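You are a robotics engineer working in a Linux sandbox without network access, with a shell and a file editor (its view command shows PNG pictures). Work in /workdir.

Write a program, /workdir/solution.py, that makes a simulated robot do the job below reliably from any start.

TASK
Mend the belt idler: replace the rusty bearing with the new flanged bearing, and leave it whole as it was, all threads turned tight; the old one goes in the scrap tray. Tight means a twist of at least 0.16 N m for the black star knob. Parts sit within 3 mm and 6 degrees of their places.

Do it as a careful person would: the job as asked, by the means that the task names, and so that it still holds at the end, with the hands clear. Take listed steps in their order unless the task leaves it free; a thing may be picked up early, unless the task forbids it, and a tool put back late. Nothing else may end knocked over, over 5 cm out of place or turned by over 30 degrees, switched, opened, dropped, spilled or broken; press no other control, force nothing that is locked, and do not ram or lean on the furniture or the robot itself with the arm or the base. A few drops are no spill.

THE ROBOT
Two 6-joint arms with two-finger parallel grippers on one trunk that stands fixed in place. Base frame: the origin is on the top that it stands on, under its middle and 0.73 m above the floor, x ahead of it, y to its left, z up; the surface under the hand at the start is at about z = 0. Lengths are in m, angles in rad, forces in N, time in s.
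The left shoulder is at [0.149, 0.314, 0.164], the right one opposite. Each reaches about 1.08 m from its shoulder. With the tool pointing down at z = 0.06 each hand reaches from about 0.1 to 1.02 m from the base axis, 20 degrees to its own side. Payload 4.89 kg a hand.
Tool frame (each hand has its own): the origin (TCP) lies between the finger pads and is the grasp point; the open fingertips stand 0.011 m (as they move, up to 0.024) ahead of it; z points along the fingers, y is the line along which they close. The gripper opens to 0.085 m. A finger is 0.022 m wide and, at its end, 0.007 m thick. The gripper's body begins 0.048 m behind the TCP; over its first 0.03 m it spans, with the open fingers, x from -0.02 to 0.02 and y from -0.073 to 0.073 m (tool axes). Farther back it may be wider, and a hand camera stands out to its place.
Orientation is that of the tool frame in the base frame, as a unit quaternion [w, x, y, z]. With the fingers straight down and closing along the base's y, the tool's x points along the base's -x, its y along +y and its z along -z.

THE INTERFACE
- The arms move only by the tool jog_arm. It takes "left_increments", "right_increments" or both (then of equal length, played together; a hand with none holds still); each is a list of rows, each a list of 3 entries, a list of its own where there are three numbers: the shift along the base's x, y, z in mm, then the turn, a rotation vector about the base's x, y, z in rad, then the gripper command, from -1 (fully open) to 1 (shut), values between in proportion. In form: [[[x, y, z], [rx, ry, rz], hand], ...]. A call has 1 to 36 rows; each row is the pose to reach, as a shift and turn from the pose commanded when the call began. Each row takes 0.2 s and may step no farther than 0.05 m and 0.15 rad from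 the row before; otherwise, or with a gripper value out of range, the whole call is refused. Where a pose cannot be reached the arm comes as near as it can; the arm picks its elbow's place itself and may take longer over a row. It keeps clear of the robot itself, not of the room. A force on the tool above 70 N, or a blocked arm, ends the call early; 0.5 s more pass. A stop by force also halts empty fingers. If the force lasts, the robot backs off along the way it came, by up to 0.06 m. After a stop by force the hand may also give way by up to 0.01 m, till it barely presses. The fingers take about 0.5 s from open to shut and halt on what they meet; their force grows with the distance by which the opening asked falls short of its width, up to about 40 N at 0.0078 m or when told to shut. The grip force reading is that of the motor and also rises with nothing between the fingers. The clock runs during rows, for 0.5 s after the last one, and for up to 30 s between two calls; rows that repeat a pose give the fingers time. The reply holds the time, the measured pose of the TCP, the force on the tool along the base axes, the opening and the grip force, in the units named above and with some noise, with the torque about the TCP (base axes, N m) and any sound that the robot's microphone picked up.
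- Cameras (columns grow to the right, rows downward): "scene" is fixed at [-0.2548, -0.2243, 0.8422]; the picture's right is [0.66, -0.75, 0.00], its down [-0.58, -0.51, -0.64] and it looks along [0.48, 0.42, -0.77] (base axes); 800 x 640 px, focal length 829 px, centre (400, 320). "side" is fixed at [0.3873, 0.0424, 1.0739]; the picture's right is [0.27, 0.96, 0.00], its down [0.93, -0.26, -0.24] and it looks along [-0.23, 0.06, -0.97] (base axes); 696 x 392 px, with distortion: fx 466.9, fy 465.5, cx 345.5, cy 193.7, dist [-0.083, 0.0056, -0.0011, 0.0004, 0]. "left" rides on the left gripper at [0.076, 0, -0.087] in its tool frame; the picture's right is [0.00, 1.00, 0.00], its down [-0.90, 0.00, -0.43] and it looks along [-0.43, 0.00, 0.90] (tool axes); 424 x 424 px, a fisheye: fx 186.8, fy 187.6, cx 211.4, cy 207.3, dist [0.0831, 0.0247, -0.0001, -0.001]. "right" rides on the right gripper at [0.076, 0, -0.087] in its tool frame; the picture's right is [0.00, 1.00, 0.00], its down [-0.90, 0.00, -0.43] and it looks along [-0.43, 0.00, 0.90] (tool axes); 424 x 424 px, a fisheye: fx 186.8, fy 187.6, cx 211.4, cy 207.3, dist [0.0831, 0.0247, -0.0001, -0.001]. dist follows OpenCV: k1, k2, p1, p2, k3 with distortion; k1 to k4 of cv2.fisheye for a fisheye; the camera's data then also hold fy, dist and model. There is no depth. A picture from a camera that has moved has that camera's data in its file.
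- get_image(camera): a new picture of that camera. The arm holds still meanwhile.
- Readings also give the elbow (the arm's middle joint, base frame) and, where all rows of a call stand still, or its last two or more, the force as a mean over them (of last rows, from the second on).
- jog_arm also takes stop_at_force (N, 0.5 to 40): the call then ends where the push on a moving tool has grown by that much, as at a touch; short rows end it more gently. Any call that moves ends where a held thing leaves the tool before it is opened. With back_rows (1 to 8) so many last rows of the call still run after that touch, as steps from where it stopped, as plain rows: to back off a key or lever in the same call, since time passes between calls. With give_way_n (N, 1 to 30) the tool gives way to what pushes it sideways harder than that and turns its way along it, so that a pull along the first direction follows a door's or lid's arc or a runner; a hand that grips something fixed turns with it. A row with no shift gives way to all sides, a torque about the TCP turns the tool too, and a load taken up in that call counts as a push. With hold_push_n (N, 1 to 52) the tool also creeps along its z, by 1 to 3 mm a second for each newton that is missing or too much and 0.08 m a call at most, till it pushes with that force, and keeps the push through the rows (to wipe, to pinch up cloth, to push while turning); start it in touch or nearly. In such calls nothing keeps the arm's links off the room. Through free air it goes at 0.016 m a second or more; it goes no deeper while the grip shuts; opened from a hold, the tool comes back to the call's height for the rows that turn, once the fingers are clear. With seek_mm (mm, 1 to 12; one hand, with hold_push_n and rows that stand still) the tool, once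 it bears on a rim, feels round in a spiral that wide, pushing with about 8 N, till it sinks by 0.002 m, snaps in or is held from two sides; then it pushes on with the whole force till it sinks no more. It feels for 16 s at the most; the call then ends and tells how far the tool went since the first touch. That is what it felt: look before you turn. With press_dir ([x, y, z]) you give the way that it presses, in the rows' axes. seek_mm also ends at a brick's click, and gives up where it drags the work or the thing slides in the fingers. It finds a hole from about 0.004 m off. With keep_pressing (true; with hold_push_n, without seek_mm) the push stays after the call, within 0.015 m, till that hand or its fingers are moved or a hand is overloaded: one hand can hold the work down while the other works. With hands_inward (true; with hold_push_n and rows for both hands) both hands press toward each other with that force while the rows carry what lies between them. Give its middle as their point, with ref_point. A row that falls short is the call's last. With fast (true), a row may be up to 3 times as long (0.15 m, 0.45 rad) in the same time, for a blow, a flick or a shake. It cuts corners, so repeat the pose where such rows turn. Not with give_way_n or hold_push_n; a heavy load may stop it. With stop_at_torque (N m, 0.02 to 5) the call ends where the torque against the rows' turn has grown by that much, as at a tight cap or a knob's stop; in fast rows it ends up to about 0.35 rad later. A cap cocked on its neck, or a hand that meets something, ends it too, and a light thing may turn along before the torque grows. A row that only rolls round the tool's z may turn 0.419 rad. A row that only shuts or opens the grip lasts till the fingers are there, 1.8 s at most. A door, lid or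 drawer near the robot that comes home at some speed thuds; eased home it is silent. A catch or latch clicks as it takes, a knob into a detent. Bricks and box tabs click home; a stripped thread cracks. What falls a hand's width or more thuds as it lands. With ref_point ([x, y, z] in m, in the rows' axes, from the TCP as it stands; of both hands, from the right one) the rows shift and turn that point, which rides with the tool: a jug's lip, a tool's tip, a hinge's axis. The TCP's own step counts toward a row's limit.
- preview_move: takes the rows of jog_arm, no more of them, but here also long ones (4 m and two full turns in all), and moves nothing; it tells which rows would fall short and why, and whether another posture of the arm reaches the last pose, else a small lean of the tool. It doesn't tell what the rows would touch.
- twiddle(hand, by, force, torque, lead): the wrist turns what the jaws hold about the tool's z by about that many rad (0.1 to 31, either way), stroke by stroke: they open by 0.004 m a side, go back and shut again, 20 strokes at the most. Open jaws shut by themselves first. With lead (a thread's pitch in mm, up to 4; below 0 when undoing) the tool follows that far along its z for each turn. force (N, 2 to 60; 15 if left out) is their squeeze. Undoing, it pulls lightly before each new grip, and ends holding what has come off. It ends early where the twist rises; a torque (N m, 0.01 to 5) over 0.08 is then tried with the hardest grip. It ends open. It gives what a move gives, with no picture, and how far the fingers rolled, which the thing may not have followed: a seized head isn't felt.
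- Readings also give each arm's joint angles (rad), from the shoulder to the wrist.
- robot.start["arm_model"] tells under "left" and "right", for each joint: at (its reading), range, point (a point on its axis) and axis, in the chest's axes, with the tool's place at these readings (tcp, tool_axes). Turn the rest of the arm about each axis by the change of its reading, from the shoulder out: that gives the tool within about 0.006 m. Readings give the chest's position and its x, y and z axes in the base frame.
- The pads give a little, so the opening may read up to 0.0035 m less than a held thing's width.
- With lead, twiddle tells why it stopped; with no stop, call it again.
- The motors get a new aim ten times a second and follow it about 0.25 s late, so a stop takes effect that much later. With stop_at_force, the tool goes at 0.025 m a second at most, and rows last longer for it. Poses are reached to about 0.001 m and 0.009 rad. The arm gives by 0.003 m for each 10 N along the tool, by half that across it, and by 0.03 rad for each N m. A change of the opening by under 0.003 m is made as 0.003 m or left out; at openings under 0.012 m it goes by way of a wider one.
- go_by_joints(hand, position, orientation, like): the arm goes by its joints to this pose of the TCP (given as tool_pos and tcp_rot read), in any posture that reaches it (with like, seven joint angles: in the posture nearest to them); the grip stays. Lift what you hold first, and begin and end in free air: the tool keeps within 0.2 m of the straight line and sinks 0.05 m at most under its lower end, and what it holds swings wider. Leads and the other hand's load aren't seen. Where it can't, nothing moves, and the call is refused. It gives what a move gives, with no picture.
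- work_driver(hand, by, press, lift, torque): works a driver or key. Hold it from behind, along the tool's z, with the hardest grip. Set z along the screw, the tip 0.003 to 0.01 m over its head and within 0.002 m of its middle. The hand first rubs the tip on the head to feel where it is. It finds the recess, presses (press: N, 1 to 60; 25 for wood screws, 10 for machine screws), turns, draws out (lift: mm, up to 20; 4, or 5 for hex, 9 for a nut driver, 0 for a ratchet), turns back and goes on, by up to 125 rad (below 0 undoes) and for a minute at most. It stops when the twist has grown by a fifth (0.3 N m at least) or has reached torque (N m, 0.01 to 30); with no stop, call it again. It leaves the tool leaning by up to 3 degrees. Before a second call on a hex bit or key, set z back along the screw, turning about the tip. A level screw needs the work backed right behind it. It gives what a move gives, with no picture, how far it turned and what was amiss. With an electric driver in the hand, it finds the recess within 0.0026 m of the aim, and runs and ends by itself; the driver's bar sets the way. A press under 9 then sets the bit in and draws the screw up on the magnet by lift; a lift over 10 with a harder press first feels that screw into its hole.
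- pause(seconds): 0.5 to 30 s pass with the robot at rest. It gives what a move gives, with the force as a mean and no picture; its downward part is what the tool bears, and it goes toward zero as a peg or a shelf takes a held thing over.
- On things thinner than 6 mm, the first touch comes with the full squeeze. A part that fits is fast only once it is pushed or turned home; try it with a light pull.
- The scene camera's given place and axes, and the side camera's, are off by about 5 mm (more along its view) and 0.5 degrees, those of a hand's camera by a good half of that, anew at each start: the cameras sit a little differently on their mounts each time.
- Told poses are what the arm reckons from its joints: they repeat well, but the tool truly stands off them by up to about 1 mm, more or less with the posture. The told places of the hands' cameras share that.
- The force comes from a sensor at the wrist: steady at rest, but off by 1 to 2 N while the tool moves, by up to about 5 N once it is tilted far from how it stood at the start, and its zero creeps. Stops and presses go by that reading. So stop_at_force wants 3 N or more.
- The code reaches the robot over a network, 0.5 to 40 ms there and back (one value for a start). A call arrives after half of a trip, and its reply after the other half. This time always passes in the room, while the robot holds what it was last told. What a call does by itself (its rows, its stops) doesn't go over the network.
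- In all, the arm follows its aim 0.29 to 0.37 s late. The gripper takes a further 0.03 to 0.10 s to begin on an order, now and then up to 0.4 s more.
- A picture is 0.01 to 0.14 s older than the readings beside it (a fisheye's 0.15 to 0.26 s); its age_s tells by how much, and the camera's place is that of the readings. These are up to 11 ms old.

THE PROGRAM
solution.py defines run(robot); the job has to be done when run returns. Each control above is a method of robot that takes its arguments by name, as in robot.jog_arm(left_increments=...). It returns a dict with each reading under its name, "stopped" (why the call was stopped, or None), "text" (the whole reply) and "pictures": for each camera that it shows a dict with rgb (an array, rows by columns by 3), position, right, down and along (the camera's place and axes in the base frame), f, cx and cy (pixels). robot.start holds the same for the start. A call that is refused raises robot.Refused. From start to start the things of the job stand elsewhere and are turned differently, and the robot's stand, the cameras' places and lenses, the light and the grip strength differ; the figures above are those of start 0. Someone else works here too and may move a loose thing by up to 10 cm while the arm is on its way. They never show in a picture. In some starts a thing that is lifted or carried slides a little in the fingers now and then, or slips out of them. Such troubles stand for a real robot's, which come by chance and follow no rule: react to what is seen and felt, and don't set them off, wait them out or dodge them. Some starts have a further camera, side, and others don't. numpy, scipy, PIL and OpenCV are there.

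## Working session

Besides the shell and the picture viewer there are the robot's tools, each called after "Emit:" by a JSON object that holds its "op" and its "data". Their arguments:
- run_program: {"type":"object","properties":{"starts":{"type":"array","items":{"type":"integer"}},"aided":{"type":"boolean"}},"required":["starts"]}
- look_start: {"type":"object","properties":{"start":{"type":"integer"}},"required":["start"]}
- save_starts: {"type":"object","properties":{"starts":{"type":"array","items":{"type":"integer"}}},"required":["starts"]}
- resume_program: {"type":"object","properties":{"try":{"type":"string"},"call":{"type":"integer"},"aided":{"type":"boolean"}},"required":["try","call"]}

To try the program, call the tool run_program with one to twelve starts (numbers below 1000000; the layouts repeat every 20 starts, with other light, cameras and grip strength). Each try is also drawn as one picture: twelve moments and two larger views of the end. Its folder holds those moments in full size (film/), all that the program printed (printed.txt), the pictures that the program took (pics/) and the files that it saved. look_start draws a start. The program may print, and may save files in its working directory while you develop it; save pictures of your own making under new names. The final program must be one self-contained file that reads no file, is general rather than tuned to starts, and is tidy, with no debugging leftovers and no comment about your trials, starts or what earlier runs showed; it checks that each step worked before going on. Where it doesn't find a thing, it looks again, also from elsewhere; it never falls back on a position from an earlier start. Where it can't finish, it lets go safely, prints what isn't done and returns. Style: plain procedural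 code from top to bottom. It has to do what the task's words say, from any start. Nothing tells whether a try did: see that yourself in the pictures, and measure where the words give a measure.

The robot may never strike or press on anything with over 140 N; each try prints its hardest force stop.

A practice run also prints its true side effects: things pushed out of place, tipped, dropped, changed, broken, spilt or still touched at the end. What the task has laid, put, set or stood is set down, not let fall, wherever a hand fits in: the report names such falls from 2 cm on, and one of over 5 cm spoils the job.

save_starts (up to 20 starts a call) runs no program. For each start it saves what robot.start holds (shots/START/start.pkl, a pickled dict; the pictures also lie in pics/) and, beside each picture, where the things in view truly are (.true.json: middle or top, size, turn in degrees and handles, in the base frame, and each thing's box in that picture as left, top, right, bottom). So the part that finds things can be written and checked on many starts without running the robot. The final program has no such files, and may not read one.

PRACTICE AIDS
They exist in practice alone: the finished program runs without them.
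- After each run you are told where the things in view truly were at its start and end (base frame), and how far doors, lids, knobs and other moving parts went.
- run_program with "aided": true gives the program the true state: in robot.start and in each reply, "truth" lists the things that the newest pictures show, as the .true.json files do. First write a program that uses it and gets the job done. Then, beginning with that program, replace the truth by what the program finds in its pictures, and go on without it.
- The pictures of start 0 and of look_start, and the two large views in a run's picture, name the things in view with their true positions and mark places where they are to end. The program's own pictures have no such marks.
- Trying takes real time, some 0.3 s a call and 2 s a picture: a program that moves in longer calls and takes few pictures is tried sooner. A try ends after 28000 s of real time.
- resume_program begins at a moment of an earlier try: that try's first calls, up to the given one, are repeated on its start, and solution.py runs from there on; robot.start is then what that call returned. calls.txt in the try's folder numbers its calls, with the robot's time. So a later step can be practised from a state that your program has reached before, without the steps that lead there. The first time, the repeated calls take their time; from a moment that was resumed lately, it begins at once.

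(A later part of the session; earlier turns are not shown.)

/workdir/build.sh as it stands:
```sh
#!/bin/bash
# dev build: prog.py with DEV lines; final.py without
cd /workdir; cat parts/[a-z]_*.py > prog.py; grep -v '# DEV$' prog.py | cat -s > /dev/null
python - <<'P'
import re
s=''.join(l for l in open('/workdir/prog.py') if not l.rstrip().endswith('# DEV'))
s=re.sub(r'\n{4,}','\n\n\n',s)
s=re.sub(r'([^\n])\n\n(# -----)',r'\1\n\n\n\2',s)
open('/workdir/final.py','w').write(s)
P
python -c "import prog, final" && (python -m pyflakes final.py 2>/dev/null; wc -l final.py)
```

```bash
cd /workdir && ./build.sh; wc -l final.py; sed -n 1,330p final.py
```

```text
1177 final.py
1177 final.py
"""Mend the belt idler: strip the axle, scrap the rusty bearing, build it up again with the new one.

The right arm does the work and sees with its own camera; the left arm stands aside.
A hand pose is (x, y, z, yaw, lean): the fingers point down, turned by yaw about the vertical and
leant so that the camera comes over them. A part's place is its middle, the heading (turn) towards
which its axis is tipped, and how far it is tipped (tilt). Lengths are in m, angles in rad.
"""
from itertools import product
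from types import SimpleNamespace

import cv2
import numpy as np
from scipy.optimize import least_squares
from scipy.spatial.transform import Rotation

PI = np.pi
UP = np.array([0.0, 0.0, 1.0])
AXLE_TIP = 0.130        # height of the axle's threaded end
PITCH = 1.25            # mm, of the knob's thread
TIGHT = 0.35            # N m, well over the 0.16 asked for
LEAN = 0.52             # lets the palm pass the axle on the way to the lowest seat
TRAVEL = 0.20           # hand height at which a carried part clears the idler
LOW = 0.11              # below this height the hand sinks only by feel
JAWS = 0.085            # the fingers' widest opening
PLAY = 0.016            # how much wider than a part the fingers open round it
PLATE = 0.022           # height of the plate that bears the axle
SHOULDER = np.array([0.06, -0.42, 0.164])
ARM = (0.425, 0.392)    # lengths of the upper arm and the forearm
STRETCH = 0.77          # the farthest from the shoulder to the wrist that leaves the elbow well bent
ROBOT_FEET = [((0.0, 0.0), 0.05), ((0.06, -0.42), 0.08), ((0.06, 0.42), 0.08)]
TRAY = (0.150, 0.120, 0.030)
TRAY_FLOOR = 0.004
LEAFLET = (0.160, 0.420, 0.265)     # how far its face leans back, its width and its height
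YAWS = np.arange(-7, 15) * PI / 12
SURVEY = [(0.33, 0.0, 0.36, 0.0, 0.0), (0.24, -0.02, 0.33, PI / 2, 0.0), (0.24, 0.02, 0.33, -PI / 2, 0.0)]
SURVEY_SHIFTS = [(0.0, 0.0), (0.08, -0.12), (0.02, 0.12)]
CELL = 0.002
TABLE = np.dstack([*np.meshgrid(CELL * np.arange(-60, 320), CELL * np.arange(-260, 220)),
                   np.zeros((480, 380))])


def make_part(name, solids, rings, bands, tilts=(0,), seat=0.0, hold=0.0, lean=0.0, lobes=0.0):
    """A turned part, measured up from its foot. solids: (radius, low, high) of its cylinders;
    rings: radii of the edges on its faces; bands: (colour, radius, height) of its tell-tale colours;
    tilts: those in degrees at which it can rest; seat: height of its foot on the axle;
    hold, lean: height of the TCP and lean of the hand that grips it; lobes: depth of a star's six."""
    height = solids[-1][2]
    solids = np.array(solids) - [0, height / 2, height / 2]
    radius, low, high = max(solids, key=lambda solid: solid[0])
    return SimpleNamespace(
        name=name, solids=solids, rings=rings, height=height, width=2 * radius, span=2 * (radius + lobes),
        bands=[(colour, reach, z - height / 2) for colour, reach, z in bands], tilts=np.radians(tilts),
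        seat=seat + height / 2, hold=hold - height / 2, waist=(low + high) / 2, lean=lean, lobes=lobes)


HUB_UP = [(0.021, 0.0, 0.010), (0.0158, 0.010, 0.020)]
HUB_DOWN = [(0.0158, 0.0, 0.010), (0.021, 0.010, 0.020)]
SEAL = [0.0068, 0.0096, 0.0133]
ORANGE = [("warm", 0.0115, 0.0), ("warm", 0.0115, 0.020)]
KNOB = make_part("star knob", [(0.0085, 0.0, 0.007), (0.015, 0.009, 0.023)], [0.004],
                 [("warm", 0.0062, 0.0), ("warm", 0.0085, 0.004), ("black", 0.002, 0.023)],
                 (0, 55, 90, 180), seat=0.1205, hold=0.029, lobes=0.0014)
COLLAR = make_part("thrust collar", [(0.0144, 0.0, 0.012)], [0.0066],
                   [("blue", 0.0105, 0.0), ("blue", 0.0144, 0.006), ("blue", 0.0105, 0.012)],
                   (0, 90), seat=0.108, hold=0.026)
UPPER = make_part("upper bearing", HUB_DOWN, SEAL, ORANGE, (0, 55, 90, 180), seat=0.088, hold=0.0335)
DRUM = make_part("drum", [(0.028, 0.0, 0.050)], [0.0168],
                 [("grey", 0.023, 0.0), ("grey", 0.028, 0.025), ("grey", 0.023, 0.050)],
                 (0, 90), seat=0.048, hold=0.044)
SPACER = make_part("spacer", [(0.009, 0.0, 0.030)], [0.0065],
                   [("warm", 0.008, 0.0), ("warm", 0.009, 0.015), ("warm", 0.008, 0.030)],
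                   (0, 90), seat=0.058, hold=0.032)
RUSTY = make_part("rusty bearing", HUB_UP, SEAL,
                  [("warm", 0.017, 0.0), ("warm", 0.021, 0.005), ("warm", 0.0145, 0.020)],
                  (0, 90, 125, 180), seat=0.038, hold=0.0255, lean=LEAN)
NEW = make_part("new bearing", HUB_UP, SEAL, ORANGE, (0, 90, 125, 180), seat=0.038, hold=0.0262, lean=LEAN)
HOLE = make_part("knob's hole", [(0.004, 0.0, 0.0001)], [], [("black", 0.002, 0.0001)], seat=0.1434)
IDLER = make_part("idler", [(0.028, 0.048, 0.098), (0.021, 0.098, 0.108), (0.0144, 0.108, 0.120),
                            (0.0155, 0.1295, 0.1435)], [0.004], [("black", 0.002, 0.1435)])
STRIP = (KNOB, COLLAR, UPPER, DRUM, SPACER, RUSTY)
BUILD = (NEW, SPACER, DRUM, UPPER, COLLAR, KNOB)
PARTS = {part.name: part for part in STRIP + BUILD}


class Setback(Exception):
    """A step went wrong in a way that another try may mend."""


class GiveUp(Exception):
    """The job cannot be carried further."""


# ---------------------------------------------------------------- pictures

def project(view, points):
    """Pixels of base-frame points in a fisheye view."""
    x, y, z = np.tensordot(view.axes, points - view.eye, (1, -1))
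    off_axis = np.hypot(x, y) + 1e-9
    angle = np.arctan2(off_axis, z)
    power = angle * angle
    k1, k2, k3, k4 = view.dist
    scale = angle * (1 + power * (k1 + power * (k2 + power * (k3 + power * k4)))) / off_axis
    return np.stack([view.cx + view.fx * x * scale, view.cy + view.fy * y * scale], -1)


def sample(layer, pixels):
    """Values of a picture layer at the given pixels; zero outside it."""
    pixels = pixels.astype(np.float32)
    return cv2.remap(layer, pixels[..., 0], pixels[..., 1], cv2.INTER_LINEAR)


def mounted(view, mount):
    """The view with the camera shifted and turned on its mount, in its own axes."""
    moved = SimpleNamespace(**vars(view))
    moved.eye = view.eye + mount[:3] @ view.axes
    moved.axes = Rotation.from_rotvec(mount[3:]).as_matrix().T @ view.axes
    return moved


def middle_of(layer):
    """The stretch of a picture ahead of the fingers, which the table mostly fills."""
    rows, columns = layer.shape[:2]
    return layer[rows // 8:rows // 2, columns // 4:3 * columns // 4]


def make_view(picture, white):
    """A picture made ready for matching: colour layers and a double-angle edge field."""
    rgb = cv2.GaussianBlur(picture["rgb"].astype(np.float32) / white, (0, 0), 0.6)
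    fine = cv2.resize(rgb, None, fx=2, fy=2, interpolation=cv2.INTER_CUBIC)
    slope = cv2.Sobel(fine, cv2.CV_32F, 1, 0) + 1j * cv2.Sobel(fine, cv2.CV_32F, 0, 1)
    edge = (slope ** 2).sum(axis=2)
    strength = np.sqrt(np.abs(edge))
    edge /= strength * (strength + 4 * np.median(strength)) + 1e-6
    red, green, blue = cv2.split(rgb)
    warm = (red - blue) / (red + blue + 20)
    table = np.median(middle_of(green))
    scarlet = (warm > 0.2) & (green - blue < 0.18 * (red - blue))
    tints = {"warm": np.clip(warm / 0.2, 0, 1) * (green - blue > 0.18 * (red - blue)),
             "red": np.where(scarlet, 1, -1 * (green > 0.6 * table)),
             "white": np.where(np.minimum(red, blue) > 1.4 * table, 1, -1 * (green > 0.6 * table)),
             "blue": np.clip(-warm / 0.3, 0, 1),
             "grey": np.clip(1.5 - np.abs(warm) / 0.1, 0, 1),
             "black": np.clip(2.5 - 2.5 * green / (cv2.blur(green, (15, 15)) + 2), 0, 1)}
    return SimpleNamespace(
        eye=np.array(picture["position"]),
        axes=np.array([picture["right"], picture["down"], picture["along"]]),
        fx=picture["f"], fy=picture["fy"], cx=picture["cx"], cy=picture["cy"],
        dist=[float(k) for k in picture["dist"]],
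        edges=np.dstack([edge.real, edge.imag]).astype(np.float32),
        tints={name: layer.astype(np.float32) for name, layer in tints.items()})


def softened(view):
    """The view with its edges spread out, for a search in wide steps."""
    soft = SimpleNamespace(**vars(view))
    soft.edges = cv2.GaussianBlur(view.edges, (0, 0), 2.0)
    return soft


def white_of(picture):
    """The camera's colour cast, taken from the grey table."""
    rgb = middle_of(picture["rgb"]).reshape(-1, 3) + 1.0
    return np.median(rgb / rgb.mean(axis=1, keepdims=True), axis=0).astype(np.float32)


# ---------------------------------------------------------------- matching a part to pictures

def level(turn):
    """The level unit vectors with these headings."""
    return np.stack([np.cos(turn), np.sin(turn), np.zeros_like(turn, float)], -1)


def square(half, step):
    """A level grid of shifts round the origin."""
    side = np.arange(-half, half + step / 2, step)
    x, y = np.meshgrid(side, side)
    return np.stack([x.ravel(), y.ravel(), np.zeros(x.size)], -1)


def make_place(middle, turn=0.0, tilt=0.0, score=0.0):
    """Where and how a thing lies, and how well the pictures bear that out."""
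    return SimpleNamespace(middle=np.array(middle, float), turn=float(turn), tilt=float(tilt), score=float(score))


def rest_height(part, tilt):
    """How far a part's middle is over its lowest point."""
    return max(radius * abs(np.sin(tilt)) - z * np.cos(tilt) for radius, *ends in part.solids for z in ends)


def in_sight(part, points, sight):
    """Which points of a part are not hidden by the part itself from this direction."""
    seen = np.ones(len(points), bool)
    nearest = -points[:, :2] @ sight[:2] / (sight[:2] @ sight[:2] + 1e-9)
    for radius, low, high in part.solids:
        enter, leave = np.sort((np.array([[low], [high]]) - points[:, 2]) / (sight[2] + 1e-9), axis=0)
        way = np.clip(nearest, np.maximum(enter, 0.001), leave)
        miss = np.linalg.norm(points[:, :2] + way[:, None] * sight[:2], axis=1)
        seen &= (leave < 0.001) | (miss > radius - 0.0003)
    return seen


def outline(part, sight):
    """Points on the edges of a part that are seen from this direction, and their tangents."""
    points, tangents = [], []
    circles = [(radius, np.sign(sight[2]) * part.height / 2) for radius in part.rings if abs(sight[2]) > 0.3]
    circles += [(radius, z) for radius, *ends in part.solids for z in ends]
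    for radius, z in circles:
        angle = np.linspace(0, 2 * PI, int(16 + 1000 * radius), endpoint=False) + [[0.0], [0.01]]
        reach = radius - part.lobes * (2 * radius == part.width) * np.cos(6 * angle)
        rim = reach[..., None] * level(angle) + z * UP
        points.append(rim[0])
        tangents.append(rim[1] - rim[0])
    across = level(np.arctan2(sight[1], sight[0]) + PI / 2)
    for radius, low, high in part.solids:
        for z in np.linspace(low, high, int((high - low) * np.hypot(*sight[:2]) / 0.003) + 2)[1:-1]:
            points.append([z * UP + radius * across, z * UP - radius * across])
            tangents.append([UP, UP])
    points, tangents = np.vstack(points), np.vstack(tangents)
    seen = in_sight(part, points, sight)
    return points[seen], tangents[seen] / np.linalg.norm(tangents[seen], axis=1, keepdims=True)


def edge_fit(view, middles, points, tangents):
    """How well the picture's edges follow an outline that is set on each of some nearby middles.
    Support that is all of one slant, as from a straight edge nearby, counts for little."""
    middle = middles.mean(axis=0)
    run = project(view, middle + points + 0.001 * tangents) - project(view, middle + points)
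    slants, shares = np.exp(2j * np.arctan2(run[:, 1], run[:, 0])), np.hypot(*run.T) / np.hypot(*run.T).sum()
    edges = sample(view.edges, 2 * project(view, middles[:, None] + points) + 0.5)
    support = -(edges[..., 0] * slants.real + edges[..., 1] * slants.imag) * shares
    return support.sum(axis=1) - abs(support @ (slants - slants @ shares))


def match(view, part, middles, turn=0.0, tilt=0.0):
    """How well the picture shows the part's edges and colours at each of some nearby middles."""
    axes = Rotation.from_euler("ZY", [turn, tilt]).as_matrix().T
    sight = axes @ (view.eye - middles.mean(axis=0))
    sight /= np.linalg.norm(sight)
    points, tangents = outline(part, sight)
    spokes = level(np.arange(12) * PI / 6)
    tinted, shown = 0.0, 1e-9
    for colour, radius, z in part.bands:
        band = radius * spokes + z * UP
        facing = np.sign(z) * sight[2] if 2 * abs(z) > part.height - 1e-6 else spokes @ sight
        weights = np.maximum(facing, 0) ** 2 * in_sight(part, band, sight)
        tinted += sample(view.tints[colour], project(view, middles[:, None] + band @ axes)) @ weights
        shown += weights.sum()
    lacking = min(shown / 3, 1) * np.maximum(1 - tinted / shown / 0.7, 0)
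    return edge_fit(view, middles, points @ axes, tangents @ axes) * (1 - 0.7 * lacking)


def best_of(views, part, middles, turns, tilt=0.0):
    """The place among these middles and turns that the views bear out best."""
    places = []
    for turn in turns:
        scores = np.mean([match(view, part, middles, turn, tilt) for view in views], axis=0)
        places.append(make_place(middles[scores.argmax()], turn, tilt, scores.max()))
    return max(places, key=lambda place: place.score)


def fit_upright(view, part, middle, half):
    """The best place for a standing part within half of the middle given."""
    spread = np.linspace(-1, 1, 5) if part.lobes else np.zeros(1)
    rough = best_of([view], part, middle + square(half, 0.0008), 0.42 * spread)
    return best_of([view], part, rough.middle + square(0.001, 0.000125), rough.turn + 0.1 * spread)


def fit_on_axle(view, part, axle):
    """The best place for a part that is threaded on the axle."""
    middles = axle + np.outer(np.arange(part.seat - 0.003, AXLE_TIP + part.height / 2, 0.00025), UP)
    return best_of([view], part, middles, np.arange(12) * PI / 36 if part.lobes else [0.0])


def solve_mount(views, holes):
    """The camera's true seat on its mount and the axle's place, from the knob's hole as seen
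    from several sides; also the worst misfit in pixels."""
    pixels = [project(view, hole) for view, hole in zip(views, holes)]

    def misfit(guess):
        hole = np.array([guess[6], guess[7], holes[0][2]])
        errors = [project(mounted(view, guess[:6]), hole) - pixel for view, pixel in zip(views, pixels)]
        return np.concatenate([np.ravel(errors) / 0.3, guess[:3] / 0.003, guess[3:6] / 0.005])

    start = np.concatenate([np.full(6, 1e-3), np.mean(holes, axis=0)[:2]])
    best = least_squares(misfit, start, loss="soft_l1", f_scale=2.0, x_scale=0.001, jac="3-point")
    return best.x[:6], best.x[6:], 0.3 * np.abs(best.fun[:-6]).max()


# ---------------------------------------------------------------- searching the table in pictures

def plan_of(views, colour, z):
    """A colour's mean over the views, laid out on the table's grid as if it lay at height z."""
    return np.mean([sample(view.tints[colour], project(view, TABLE + z * UP)) for view in views], axis=0)


def find_boxes(plan, boxes, turns):
    """The place where a pattern of boxes (offset, length, width, weight) fits a plan best."""
    reach = int(max(np.hypot(length, width) for _, length, width, _ in boxes) / CELL / 2) + 6
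    x, y = CELL * np.array(np.meshgrid(*[np.arange(-reach, reach + 1)] * 2))
    places = []
    for turn in turns:
        along, across = x * np.cos(turn) + y * np.sin(turn), y * np.cos(turn) - x * np.sin(turn)
        kernel = sum(weight * CELL ** 2 / (length * width)
                     * ((abs(along - offset) < length / 2) & (abs(across) < width / 2))
                     for offset, length, width, weight in boxes)
        scores = cv2.filter2D(plan, -1, kernel, borderType=cv2.BORDER_CONSTANT)
        places.append(make_place(TABLE.reshape(-1, 3)[scores.argmax()], turn, score=scores.max()))
    return max(places, key=lambda place: place.score)


def find_tray(views):
    """The place of the red tray."""
    plan = plan_of(views, "red", TRAY[2] / 2)
    return find_boxes(plan, [(0.0, TRAY[0], TRAY[1], 1.0)], np.arange(0, PI, PI / 36))


def find_leaflet(views):
    """The middle of the white leaflet's lower edge, and the heading in which its face leans back."""
    back, width, height = LEAFLET
    boxes = [(0.006, 0.012, width, 0.5), (-0.006, 0.012, width, -0.5)]
    place = find_boxes(plan_of(views, "white", 0.0), boxes, np.arange(-PI / 2, PI / 2, PI / 72))
    across, slope = level(place.turn + PI / 2), back * level(place.turn) + height * UP
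    middles = place.middle + np.outer(np.arange(-0.06, 0.06, 0.002), across)
    scores = np.zeros(len(middles))
    for view, side, out in product(views, (-1, 1), (-0.008, -0.003, 0.003, 0.008)):
        border = side * (width / 2 + out) * across + np.outer(np.linspace(0.05, 0.6, 20), slope)
        scores -= np.sign(out) * sample(view.tints["white"], project(view, middles[:, None] + border)).mean(axis=1)
    place.middle = middles[scores.argmax()]
    return place
```

```bash
cd /workdir && sed -n 330,760p final.py
```

```text
def find_standing(views, part):
    """The place anywhere on the table where two of the views best show the part standing."""
    middles = TABLE + part.height / 2 * UP
    plans = np.zeros((len(views), *TABLE.shape[:2]), np.float32)
    for view, plan in zip(views, plans):
        for row, column in np.ndindex(plan.shape[0] // 20, plan.shape[1] // 20):
            tile = np.s_[20 * row:20 * row + 20, 20 * column:20 * column + 20]
            sight = middles[tile][10, 10] - view.eye
            if sight @ view.axes[2] > 0.5 * np.linalg.norm(sight):
                plan[tile] = match(view, part, middles[tile].reshape(-1, 3)).reshape(20, 20)
        plan[:] = cv2.dilate(plan, np.ones((3, 3)))
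    scores = cv2.blur(np.sort(plans, axis=0)[-2:].mean(axis=0), (3, 3))
    return make_place(middles.reshape(-1, 3)[scores.argmax()], score=scores.max())


def plate_half_width(along):
    """Half the width of the idler's tapering plate, this far along it from the axle."""
    return 0.032 - np.maximum(along, 0) / 15


def plate_heading(views, axle):
    """The heading in which the idler's plate runs out from the axle."""
    along, side = (grid.reshape(-1, 1) for grid in np.meshgrid(np.arange(0.04, 0.145, 0.005), [-1, 1]))
    middles = axle + PLATE * UP + square(0.004, 0.001)

    def score(turn):
        points = along * level(turn) + side * plate_half_width(along) * level(turn + PI / 2)
        return sum(edge_fit(view, middles, points, level(turn)).max() for view in views)

    return max(np.arange(0, 2 * PI, PI / 90), key=score)


def refine(cell, views, part, place):
    """A rough place of a loose part made exact; near another thing the part may be propped on it."""
    propped = may_be_propped(cell, part, place)
    rises = (0, -1, 1, -2, 2) if propped else (0,)
    tips = (0, -50, 50) if propped and 0 < place.tilt < PI else (0,)
    for step in (0.002, 0.002, 0.002, 0.001, 0.0004):
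        middles = place.middle + step * np.vstack([square(2, 1) + rise * UP for rise in rises])
        middles[:, 2] = np.maximum(middles[:, 2], rest_height(part, place.tilt))
        place = best_of(views, part, middles, place.turn + step * np.arange(-100, 101, 50), place.tilt)
        place = max((best_of(views, part, middles, [place.turn], place.tilt + step * tip) for tip in tips),
                    key=lambda other: other.score)
    # A hub that points up has faint edges, steel on steel, which cost it some of its score.
    place.score += 0.04 * (part.waist * np.cos(place.tilt) < -0.004)
    # Over a known part, the edges are likelier to be that part's own.
    place.score -= 0.15 * any(distance(place.middle, other.middle) < PARTS[name].span / 2 + 0.002
                              for name, other in cell.places.items())
    return place


def find_lying(cell, views, part, around, half, step):
    """The likeliest places, best first, of a part that lies any way up within half of a point."""
    soft_views, guesses = [softened(view) for view in views], []
    for tile in around * [1, 1, 0] + square(half - 5 * step, 10 * step):
        feet = tile + square(4.5 * step, step)
        feet[:, 2] = floor_under(cell, feet)
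        feet = feet[is_open(cell, feet + 0.012 * UP)]
        for tilt in part.tilts if len(feet) else ():
            turns = np.arange(0, PI * len(part.solids), PI / 10) if 0 < tilt < PI else np.arange(3) * PI / 9
            guesses.append(best_of(soft_views, part, feet + rest_height(part, tilt) * UP, turns, tilt))
    places = [refine(cell, views, part, guess) for guess in sorted(guesses, key=lambda guess: -guess.score)[:12]]
    return sorted(places, key=lambda place: -place.score)


# ---------------------------------------------------------------- the room that the things take up

def local(points, place):
    """The coordinates of points along, across and over a place."""
    axes = np.array([level(place.turn), level(place.turn + PI / 2), UP])
    return np.tensordot(axes, points - place.middle, (1, -1))


def distance(points, point):
    """The level distance of points from a point."""
    return np.linalg.norm(np.asarray(points)[..., :2] - np.asarray(point)[:2], axis=-1)


def on_axle(cell, point):
    """Whether a point is on the axle's line."""
    return distance(point, cell.axle.middle) < 0.015


def tray_margin(cell, points):
    """How far inside the tray's walls the points lie; below zero outside them."""
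    x, y, _ = local(points, cell.tray)
    return np.minimum(TRAY[0] / 2 - abs(x), TRAY[1] / 2 - abs(y))


def floor_under(cell, points):
    """The height of what bears a part at these points: the table, the tray or the idler's plate."""
    x, y, _ = local(points, cell.axle)
    on_plate = (abs(x - 0.059) < 0.091) & (abs(y) < plate_half_width(x))
    return PLATE * on_plate + TRAY_FLOOR * (tray_margin(cell, points) > 0)


def clearance(cell, points, skip=()):
    """How far the points are at least from all known things but the parts given."""
    x, y, z = local(points, cell.axle)
    gaps = [np.maximum.reduce([abs(x - 0.06) - 0.08, abs(y) - 0.04, z - 0.01]),
            np.maximum.reduce([abs(x - 0.059) - 0.091, abs(y) - plate_half_width(x), z - PLATE]),
            np.maximum(abs(tray_margin(cell, points)), z - TRAY[2])]
    if IDLER.name not in skip:
        gaps.append(np.maximum(np.hypot(x, y) - 0.012, z - IDLER.height))
    for name, place in cell.places.items():
        if name not in skip and not (IDLER.name in skip and on_axle(cell, place.middle)):
            part = PARTS[name]
            radius = max(part.span, np.hypot(part.span, part.height) * np.sin(place.tilt)) / 2
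            top = place.middle[2] + rest_height(part, PI - place.tilt)
            gaps.append(np.maximum(distance(points, place.middle) - radius, z - top))
    if cell.leaflet:
        x, y, z = local(points, cell.leaflet)
        back, width, height = LEAFLET
        gaps.append(np.maximum.reduce([(z * back - x * height) / np.hypot(back, height), x - 0.2,
                                       abs(y) - width / 2 - 0.003, z - height]))
    return np.min(gaps, axis=0)


def is_open(cell, points):
    """Which points are neither in a known thing, nor in the robot, nor already found empty."""
    taken = ROBOT_FEET + [(point, 0.02) for point in cell.ruled_out]
    return np.all([clearance(cell, points) > 0.003, *(distance(points, at) > radius for at, radius in taken)], axis=0)


def may_be_propped(cell, part, place):
    """Whether a part lies so near to another thing that it may rest on it."""
    return clearance(cell, place.middle * [1, 1, 0], [part.name]) < np.hypot(part.span, part.height) / 2


def finger_reach(gap):
    """How far the fingertips stand ahead of the TCP at this gap."""
    return np.sqrt(0.0572 ** 2 - (gap / 2 - 0.0049) ** 2) - 0.032


def arm_joints(pose):
    """The places of the wrist's three joints, from the hand on, and of the elbow in a hand pose."""
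    down = attitude(pose).apply(UP)
    wrist = pose[:3] - 0.242 * down
    x, y, _ = wrist - SHOULDER
    aside = level(np.arctan2(y, x) - np.arcsin(0.134 / max(np.hypot(x, y), 0.134)) - PI / 2)
    link = np.cross(aside, down)
    knuckle = wrist - 0.1 * link / np.linalg.norm(link)
    forearm = knuckle + 0.127 * aside
    span = np.linalg.norm(forearm - SHOULDER)
    bend = np.arccos(np.clip((ARM[0] ** 2 + span ** 2 - ARM[1] ** 2) / (2 * ARM[0] * span), -1, 1))
    elbow = SHOULDER + Rotation.from_rotvec(bend * aside).apply(forearm - SHOULDER) * ARM[0] / span
    return wrist, knuckle, forearm, elbow


def hand_balls(pose, gap):
    """The hand in a pose as balls (x, y, z, radius): first eight for the fingers and the stretch
    that they sweep as they shut on a part, then those for its body and the camera."""
    tip = finger_reach(gap)
    fingers = [(0, side * (gap / 2 + out), tip - back, radius) for side in (-1, 1) for out, back, radius in
               ((-0.003, 0.008, 0.011), (0.005, 0.008, 0.011), (0.007, 0.028, 0.013), (0.015, 0.05, 0.02))]
    body = [(0, 0, -0.075, 0.03), (0, 0, -0.11, 0.047), (0, 0, -0.17, 0.045), (0.08, 0, -0.1, 0.026),
            (0, 0.05, -0.07, 0.025), (0, -0.05, -0.07, 0.025)]
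    balls = np.array(fingers + body)
    balls[:, :3] = pose[:3] + attitude(pose).apply(balls[:, :3])
    return balls


def room(cell, pose, gap, skip=()):
    """The least clearance of the hand and the arm in a pose."""
    *wrist, elbow = arm_joints(pose)
    balls = np.vstack([hand_balls(pose, gap), *([*joint, 0.07] for joint in wrist),
                       *([*point, 0.05] for point in np.linspace(wrist[-1], elbow, 5))])
    over_table = balls[8:, 2] - balls[8:, 3]
    return min((clearance(cell, balls[:, :3], skip) - balls[:, 3]).min(), over_table.min())


def at_ease(pose):
    """Whether in a pose the arm is neither stretched out nor so folded that the open hand nears the forearm."""
    *_, forearm, elbow = arm_joints(pose)
    balls = hand_balls(pose, JAWS)
    gaps = np.linalg.norm(balls[:, None, :3] - np.linspace(forearm, elbow, 20), axis=2) - balls[:, 3:]
    return np.linalg.norm(forearm - SHOULDER) < STRETCH and gaps.min() > 0.082


# ---------------------------------------------------------------- moving the hand

def attitude(pose):
    """The tool's orientation in a hand pose."""
    return Rotation.from_euler("ZY", [pose[3], PI + pose[4]])


def tool_turn(cell):
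    """The right tool's orientation as last read."""
    w, x, y, z = cell.reading["right_tcp_rot"]
    return Rotation.from_quat([x, y, z, w])


def hand_pose(cell):
    """The right hand's pose as last read; its yaw is counted on as the wrist winds."""
    axes = tool_turn(cell).as_matrix()
    joints = cell.reading["right_joint angles"]
    yaw = np.arctan2(-axes[0, 1], axes[1, 1])
    yaw += 2 * PI * round((joints[0] - joints[6] - yaw) / (2 * PI))
    return np.array([*cell.reading["right_tool_pos"], yaw, np.arcsin(axes[2, 0])])


def at_height(pose, z):
    """The same pose at another height."""
    return np.array([pose[0], pose[1], z, pose[3], pose[4]])


def between(start, end, step, turn):
    """Poses along the straight way to the end, no more than step and turn apart."""
    change = end - start
    count = int(np.ceil(max(np.linalg.norm(change[:3]) / step, np.linalg.norm(change[3:]) / turn, 1)))
    return [start + change * (n + 1) / count for n in range(count)]


def rows_for(cell, poses):
    """The rows that lead the right hand through these poses, righting it bit by bit if it is askew."""
    here, back, rows = hand_pose(cell), tool_turn(cell).inv(), []
    askew = (attitude(here) * back).as_rotvec()
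    for count, pose in enumerate(poses, 1):
        turn = (attitude(pose) * back).as_rotvec()
        if turn[2] * (pose[3] - here[3]) < -1:      # more than half a turn: keep to the long way round
            turn *= 1 - 2 * PI / np.linalg.norm(turn)
        turn -= askew - np.clip(askew, -0.025 * count, 0.025 * count)
        rows.append([(1000 * (pose - here)[:3]).tolist(), turn.tolist(), cell.grip])
    return rows


def move(cell, pose, step=0.03, **options):
    """Take the hand straight to a pose; tell whether it got there unhindered."""
    poses = between(hand_pose(cell), np.array(pose, float), step, 0.1)
    poses += poses[-1:] * 2
    batch = 24 if np.linalg.norm((poses[-1] - poses[0])[3:]) > 2.8 else 36
    for first in range(0, len(poses), batch):
        rows = rows_for(cell, poses[first:first + batch])
        cell.reading = cell.robot.jog_arm(right_increments=rows, **options)
        if cell.reading["stopped"] or "out of reach" in cell.reading["text"]:
            return False
    return True


def feel_to(cell, pose, step=0.005, force=6):
    """Take the hand slowly to a pose; tell whether it got there without touching anything."""
    return move(cell, pose, step, stop_at_force=force)


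def push(cell, force, shifts, turns):
    """Push straight down with a force while the hand makes these level shifts and turns."""
    rows = [[(1000 * shift).tolist(), [0, 0, float(turn)], cell.grip] for shift, turn in zip(shifts, turns)]
    cell.reading = cell.robot.jog_arm(right_increments=rows, hold_push_n=force, press_dir=[0, 0, -1])


def set_jaws(cell, gap):
    """Open or shut the fingers to a gap."""
    cell.grip = float(np.clip(1 - 2 * gap / JAWS, -1, 1))
    cell.reading = cell.robot.jog_arm(right_increments=[[[0, 0, 0], [0, 0, 0], cell.grip]] * 2)


def look(cell):
    """A new view from the right hand."""
    picture = cell.robot.get_image(camera="right")["pictures"]["right"]
    if cell.white is None:
        cell.white = white_of(picture)
    return mounted(make_view(picture, cell.white), cell.mount)


def park_left_arm(cell):
    """Fold the left arm up and swing it back, so that even its shoulder leaves the work."""
    pivot = np.array(cell.robot.start["arm_model"]["left"]["point"][0])
    x, y, z = cell.reading["left_tool_pos"] - pivot
    corners = np.array([[np.hypot(x, y), np.arctan2(y, x), z], [0.28, np.arctan2(y, x), 0.68], [0.28, -2.0, 0.68]])
    for start, end in zip(corners, corners[1:]):
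        way = [pivot + out * level(turn) + z * UP for out, turn, z in np.linspace(start, end, 26)[1:]]
        rows = [[(1000 * (point - cell.reading["left_tool_pos"])).tolist(), [0, 0, 0], -1] for point in way]
        cell.reading = cell.robot.jog_arm(left_increments=rows)
        if cell.reading["stopped"]:
            raise GiveUp("the left arm cannot be put aside")


def route(cell, pose):
    """The corners of a way to a pose: up, across at a height that clears all things, and down."""
    here = hand_pose(cell)
    corners = []
    if distance(pose, here) > 0.015 or np.linalg.norm((pose - here)[3:]) > 0.05:
        for top in (TRAVEL, 0.27, 0.34):
            corners = [at_height(here, max(here[2], top)), at_height(pose, max(pose[2], top))]
            if cell.axle is None or min(room(cell, step, JAWS) for step in between(*corners, 0.02, 0.2)) > 0.015:
                break
    if pose[2] < LOW and (corners or here[2] > LOW):
        corners.append(at_height(pose, LOW))
    return corners + [pose]


def reachable(cell, pose):
    """Whether the arm can take the route to a pose, with some reach to spare round it."""
    corners = [hand_pose(cell), *route(cell, pose)]
    poses = [step for start, end in zip(corners, corners[1:]) for step in between(start, end, 0.2, 0.7)]
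    poses += [pose + [*(0.008 * level(turn) - 0.006 * UP), 0, 0] for turn in np.arange(4) * PI / 2]
    if not all(at_ease(step) for step in poses if distance(step, pose) < 0.01):
        return False
    return "fall short" not in cell.robot.preview_move(right_increments=rows_for(cell, poses))["text"]


def travel(cell, pose):
    """Take the route to a pose, feeling the way where it runs low."""
    for corner in route(cell, np.array(pose, float)):
        go = feel_to if corner[2] < LOW else move
        if np.abs(corner - hand_pose(cell)).max() > 0.002 and not go(cell, corner):
            raise Setback("the hand was held up on its way")


def choose(cell, poses, gaps, skip=(), gains=0.0):
    """The index of the reachable, untried pose with the most gain and room and the least turn, or None."""
    rooms = np.array([room(cell, pose, gap, skip) for pose, gap in zip(poses, np.broadcast_to(gaps, len(poses)))])
    turns = abs(np.array(poses)[:, 3] - hand_pose(cell)[3])
    for index in np.argsort(0.002 * turns - np.minimum(rooms, 0.025) - gains * (rooms > 0)):
        pose = poses[index]
        tried = any(distance(other, pose) < 0.01 and abs(other - pose).max() < 0.3 for other in cell.tried)
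        if rooms[index] > -0.004 and not tried and reachable(cell, pose):
            return index
    return None


def views_of(cell, point, yaws, heights):
    """Slanting views of a point from several sides, each from the lowest height that has room."""
    views = []
    for yaw in yaws if hand_pose(cell)[3] < np.mean(yaws) else yaws[::-1]:
        for z in heights:
            pose = np.array([*(point - 0.025 * level(yaw))[:2], z, yaw, 0.0])
            if room(cell, pose, JAWS) > 0.012 and reachable(cell, pose):
                travel(cell, pose)
                views.append(look(cell))
                break
    return views


# ---------------------------------------------------------------- finding the things

def survey(cell, shift):
    """Views of the whole table from three sides, taken from a shifted stand."""
    views = []
    for pose in SURVEY:
        travel(cell, np.add(pose, [*shift, 0, 0, 0]))
        views.append(look(cell))
    return views


def seat_of(cell, part):
    """Where the middle of a part belongs on the axle."""
    return cell.axle.middle + part.seat * UP


def note_axle(cell, point, turn):
    """Note where the axle stands, and with it the parts that it bears at the start."""
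    cell.axle = make_place([*point[:2], 0.0], turn)
    cell.places.update({part.name: make_place(seat_of(cell, part)) for part in STRIP})


def find_things(cell):
    """Find the idler, the tray, the new bearing and the leaflet that stands behind them."""
    for shift in SURVEY_SHIFTS:
        views = survey(cell, shift)
        tray, leaflet = find_tray(views), find_leaflet(views)
        idler, new = find_standing(views, IDLER), find_standing(views, NEW)
        if tray.score > 0.5 and min(idler.score, new.score) > 0.25:
            note_axle(cell, idler.middle, plate_heading(views, idler.middle * [1, 1, 0]))
            cell.tray, cell.leaflet = tray, leaflet if leaflet.score > 0.3 else None
            cell.places[NEW.name] = new
            return
    raise GiveUp("the idler, the tray or the new bearing cannot be found")


def measure_axle(cell):
    """Look at the knob's hole from all round, to learn the axle's place and the camera's true seat."""
    views, holes = [], []
    for raised in (0.0, 0.015):
        for yaw, z in ((-PI / 2, 0.22), (0, 0.17), (PI / 2, 0.22), (PI, 0.17), (PI, 0.22), (PI / 2, 0.17)):
            pose = np.array([*cell.axle.middle[:2], z + raised, yaw, 0.0])
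            if reachable(cell, pose):
                travel(cell, pose)
                view = look(cell)
                hole = fit_upright(view, HOLE, seat_of(cell, HOLE), 0.012)
                if hole.score > 0.4:
                    views.append(view)
                    holes.append(hole.middle)
        if len(views) >= 4:
            mount, axle, misfit = solve_mount(views, holes)
            if misfit < 1.2:
                cell.mount = mount
                return note_axle(cell, axle, cell.axle.turn)
    raise GiveUp("the axle cannot be measured")


def inspect(cell, part, point, views):
    """The place of a part that seems to lie at a point in some views, as seen close up, or None."""
    close = views_of(cell, point, [-PI / 2, 0.0, PI / 2, PI], [0.09, 0.13, TRAVEL])
    views, least = (close, 0.18) if len(close) > 1 else (close + views, 0.27)
    places = find_lying(cell, views, part, point, 0.03, 0.002)
    return places[0] if places and places[0].score > least else None


def search_round(cell, part, point):
    """The place of a part on the stretch of table round a point, or None."""
    views = views_of(cell, point, [-PI / 2, PI / 2], [TRAVEL, 0.3]) or views_of(cell, point, [0.0, PI], [0.3])
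    guesses = find_lying(cell, views, part, point, 0.16, 0.004) if views else []
    for _ in range(2):
        if guesses and guesses[0].score > 0.09:
            place = inspect(cell, part, guesses[0].middle, views)
            if place:
                return place
            guesses = [guess for guess in guesses if distance(guess.middle, guesses[0].middle) > 0.02]
    return None


def search(cell, part):
    """The place of a part that has gone astray: look on the axle, nearby, then all over the table."""
    move(cell, at_height(hand_pose(cell), TRAVEL))
    set_jaws(cell, JAWS)
    seat = make_place(seat_of(cell, part))
    if distance(cell.last_seen, seat.middle) < 0.05 and not any(on_axle(cell, at) for at in cell.ruled_out):
        place = fit_on_axle(look_at_axle(cell), part, cell.axle.middle)
        if place.score > 0.15:
            return place if place.middle[2] > part.seat + 0.004 else seat
        return search_round(cell, part, cell.last_seen) or seat     # hard to see there: the fingers will tell
    points = [np.array([x, y, 0.0]) for x in (0.1, 0.3, 0.5) for y in (-0.4, -0.2, 0.0, 0.2, 0.4)]
    for point in [cell.last_seen] + sorted(points, key=lambda point: distance(point, cell.last_seen)):
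        place = search_round(cell, part, point)
        if place:
            return place
    raise GiveUp(f"the {part.name} cannot be found within reach")
```

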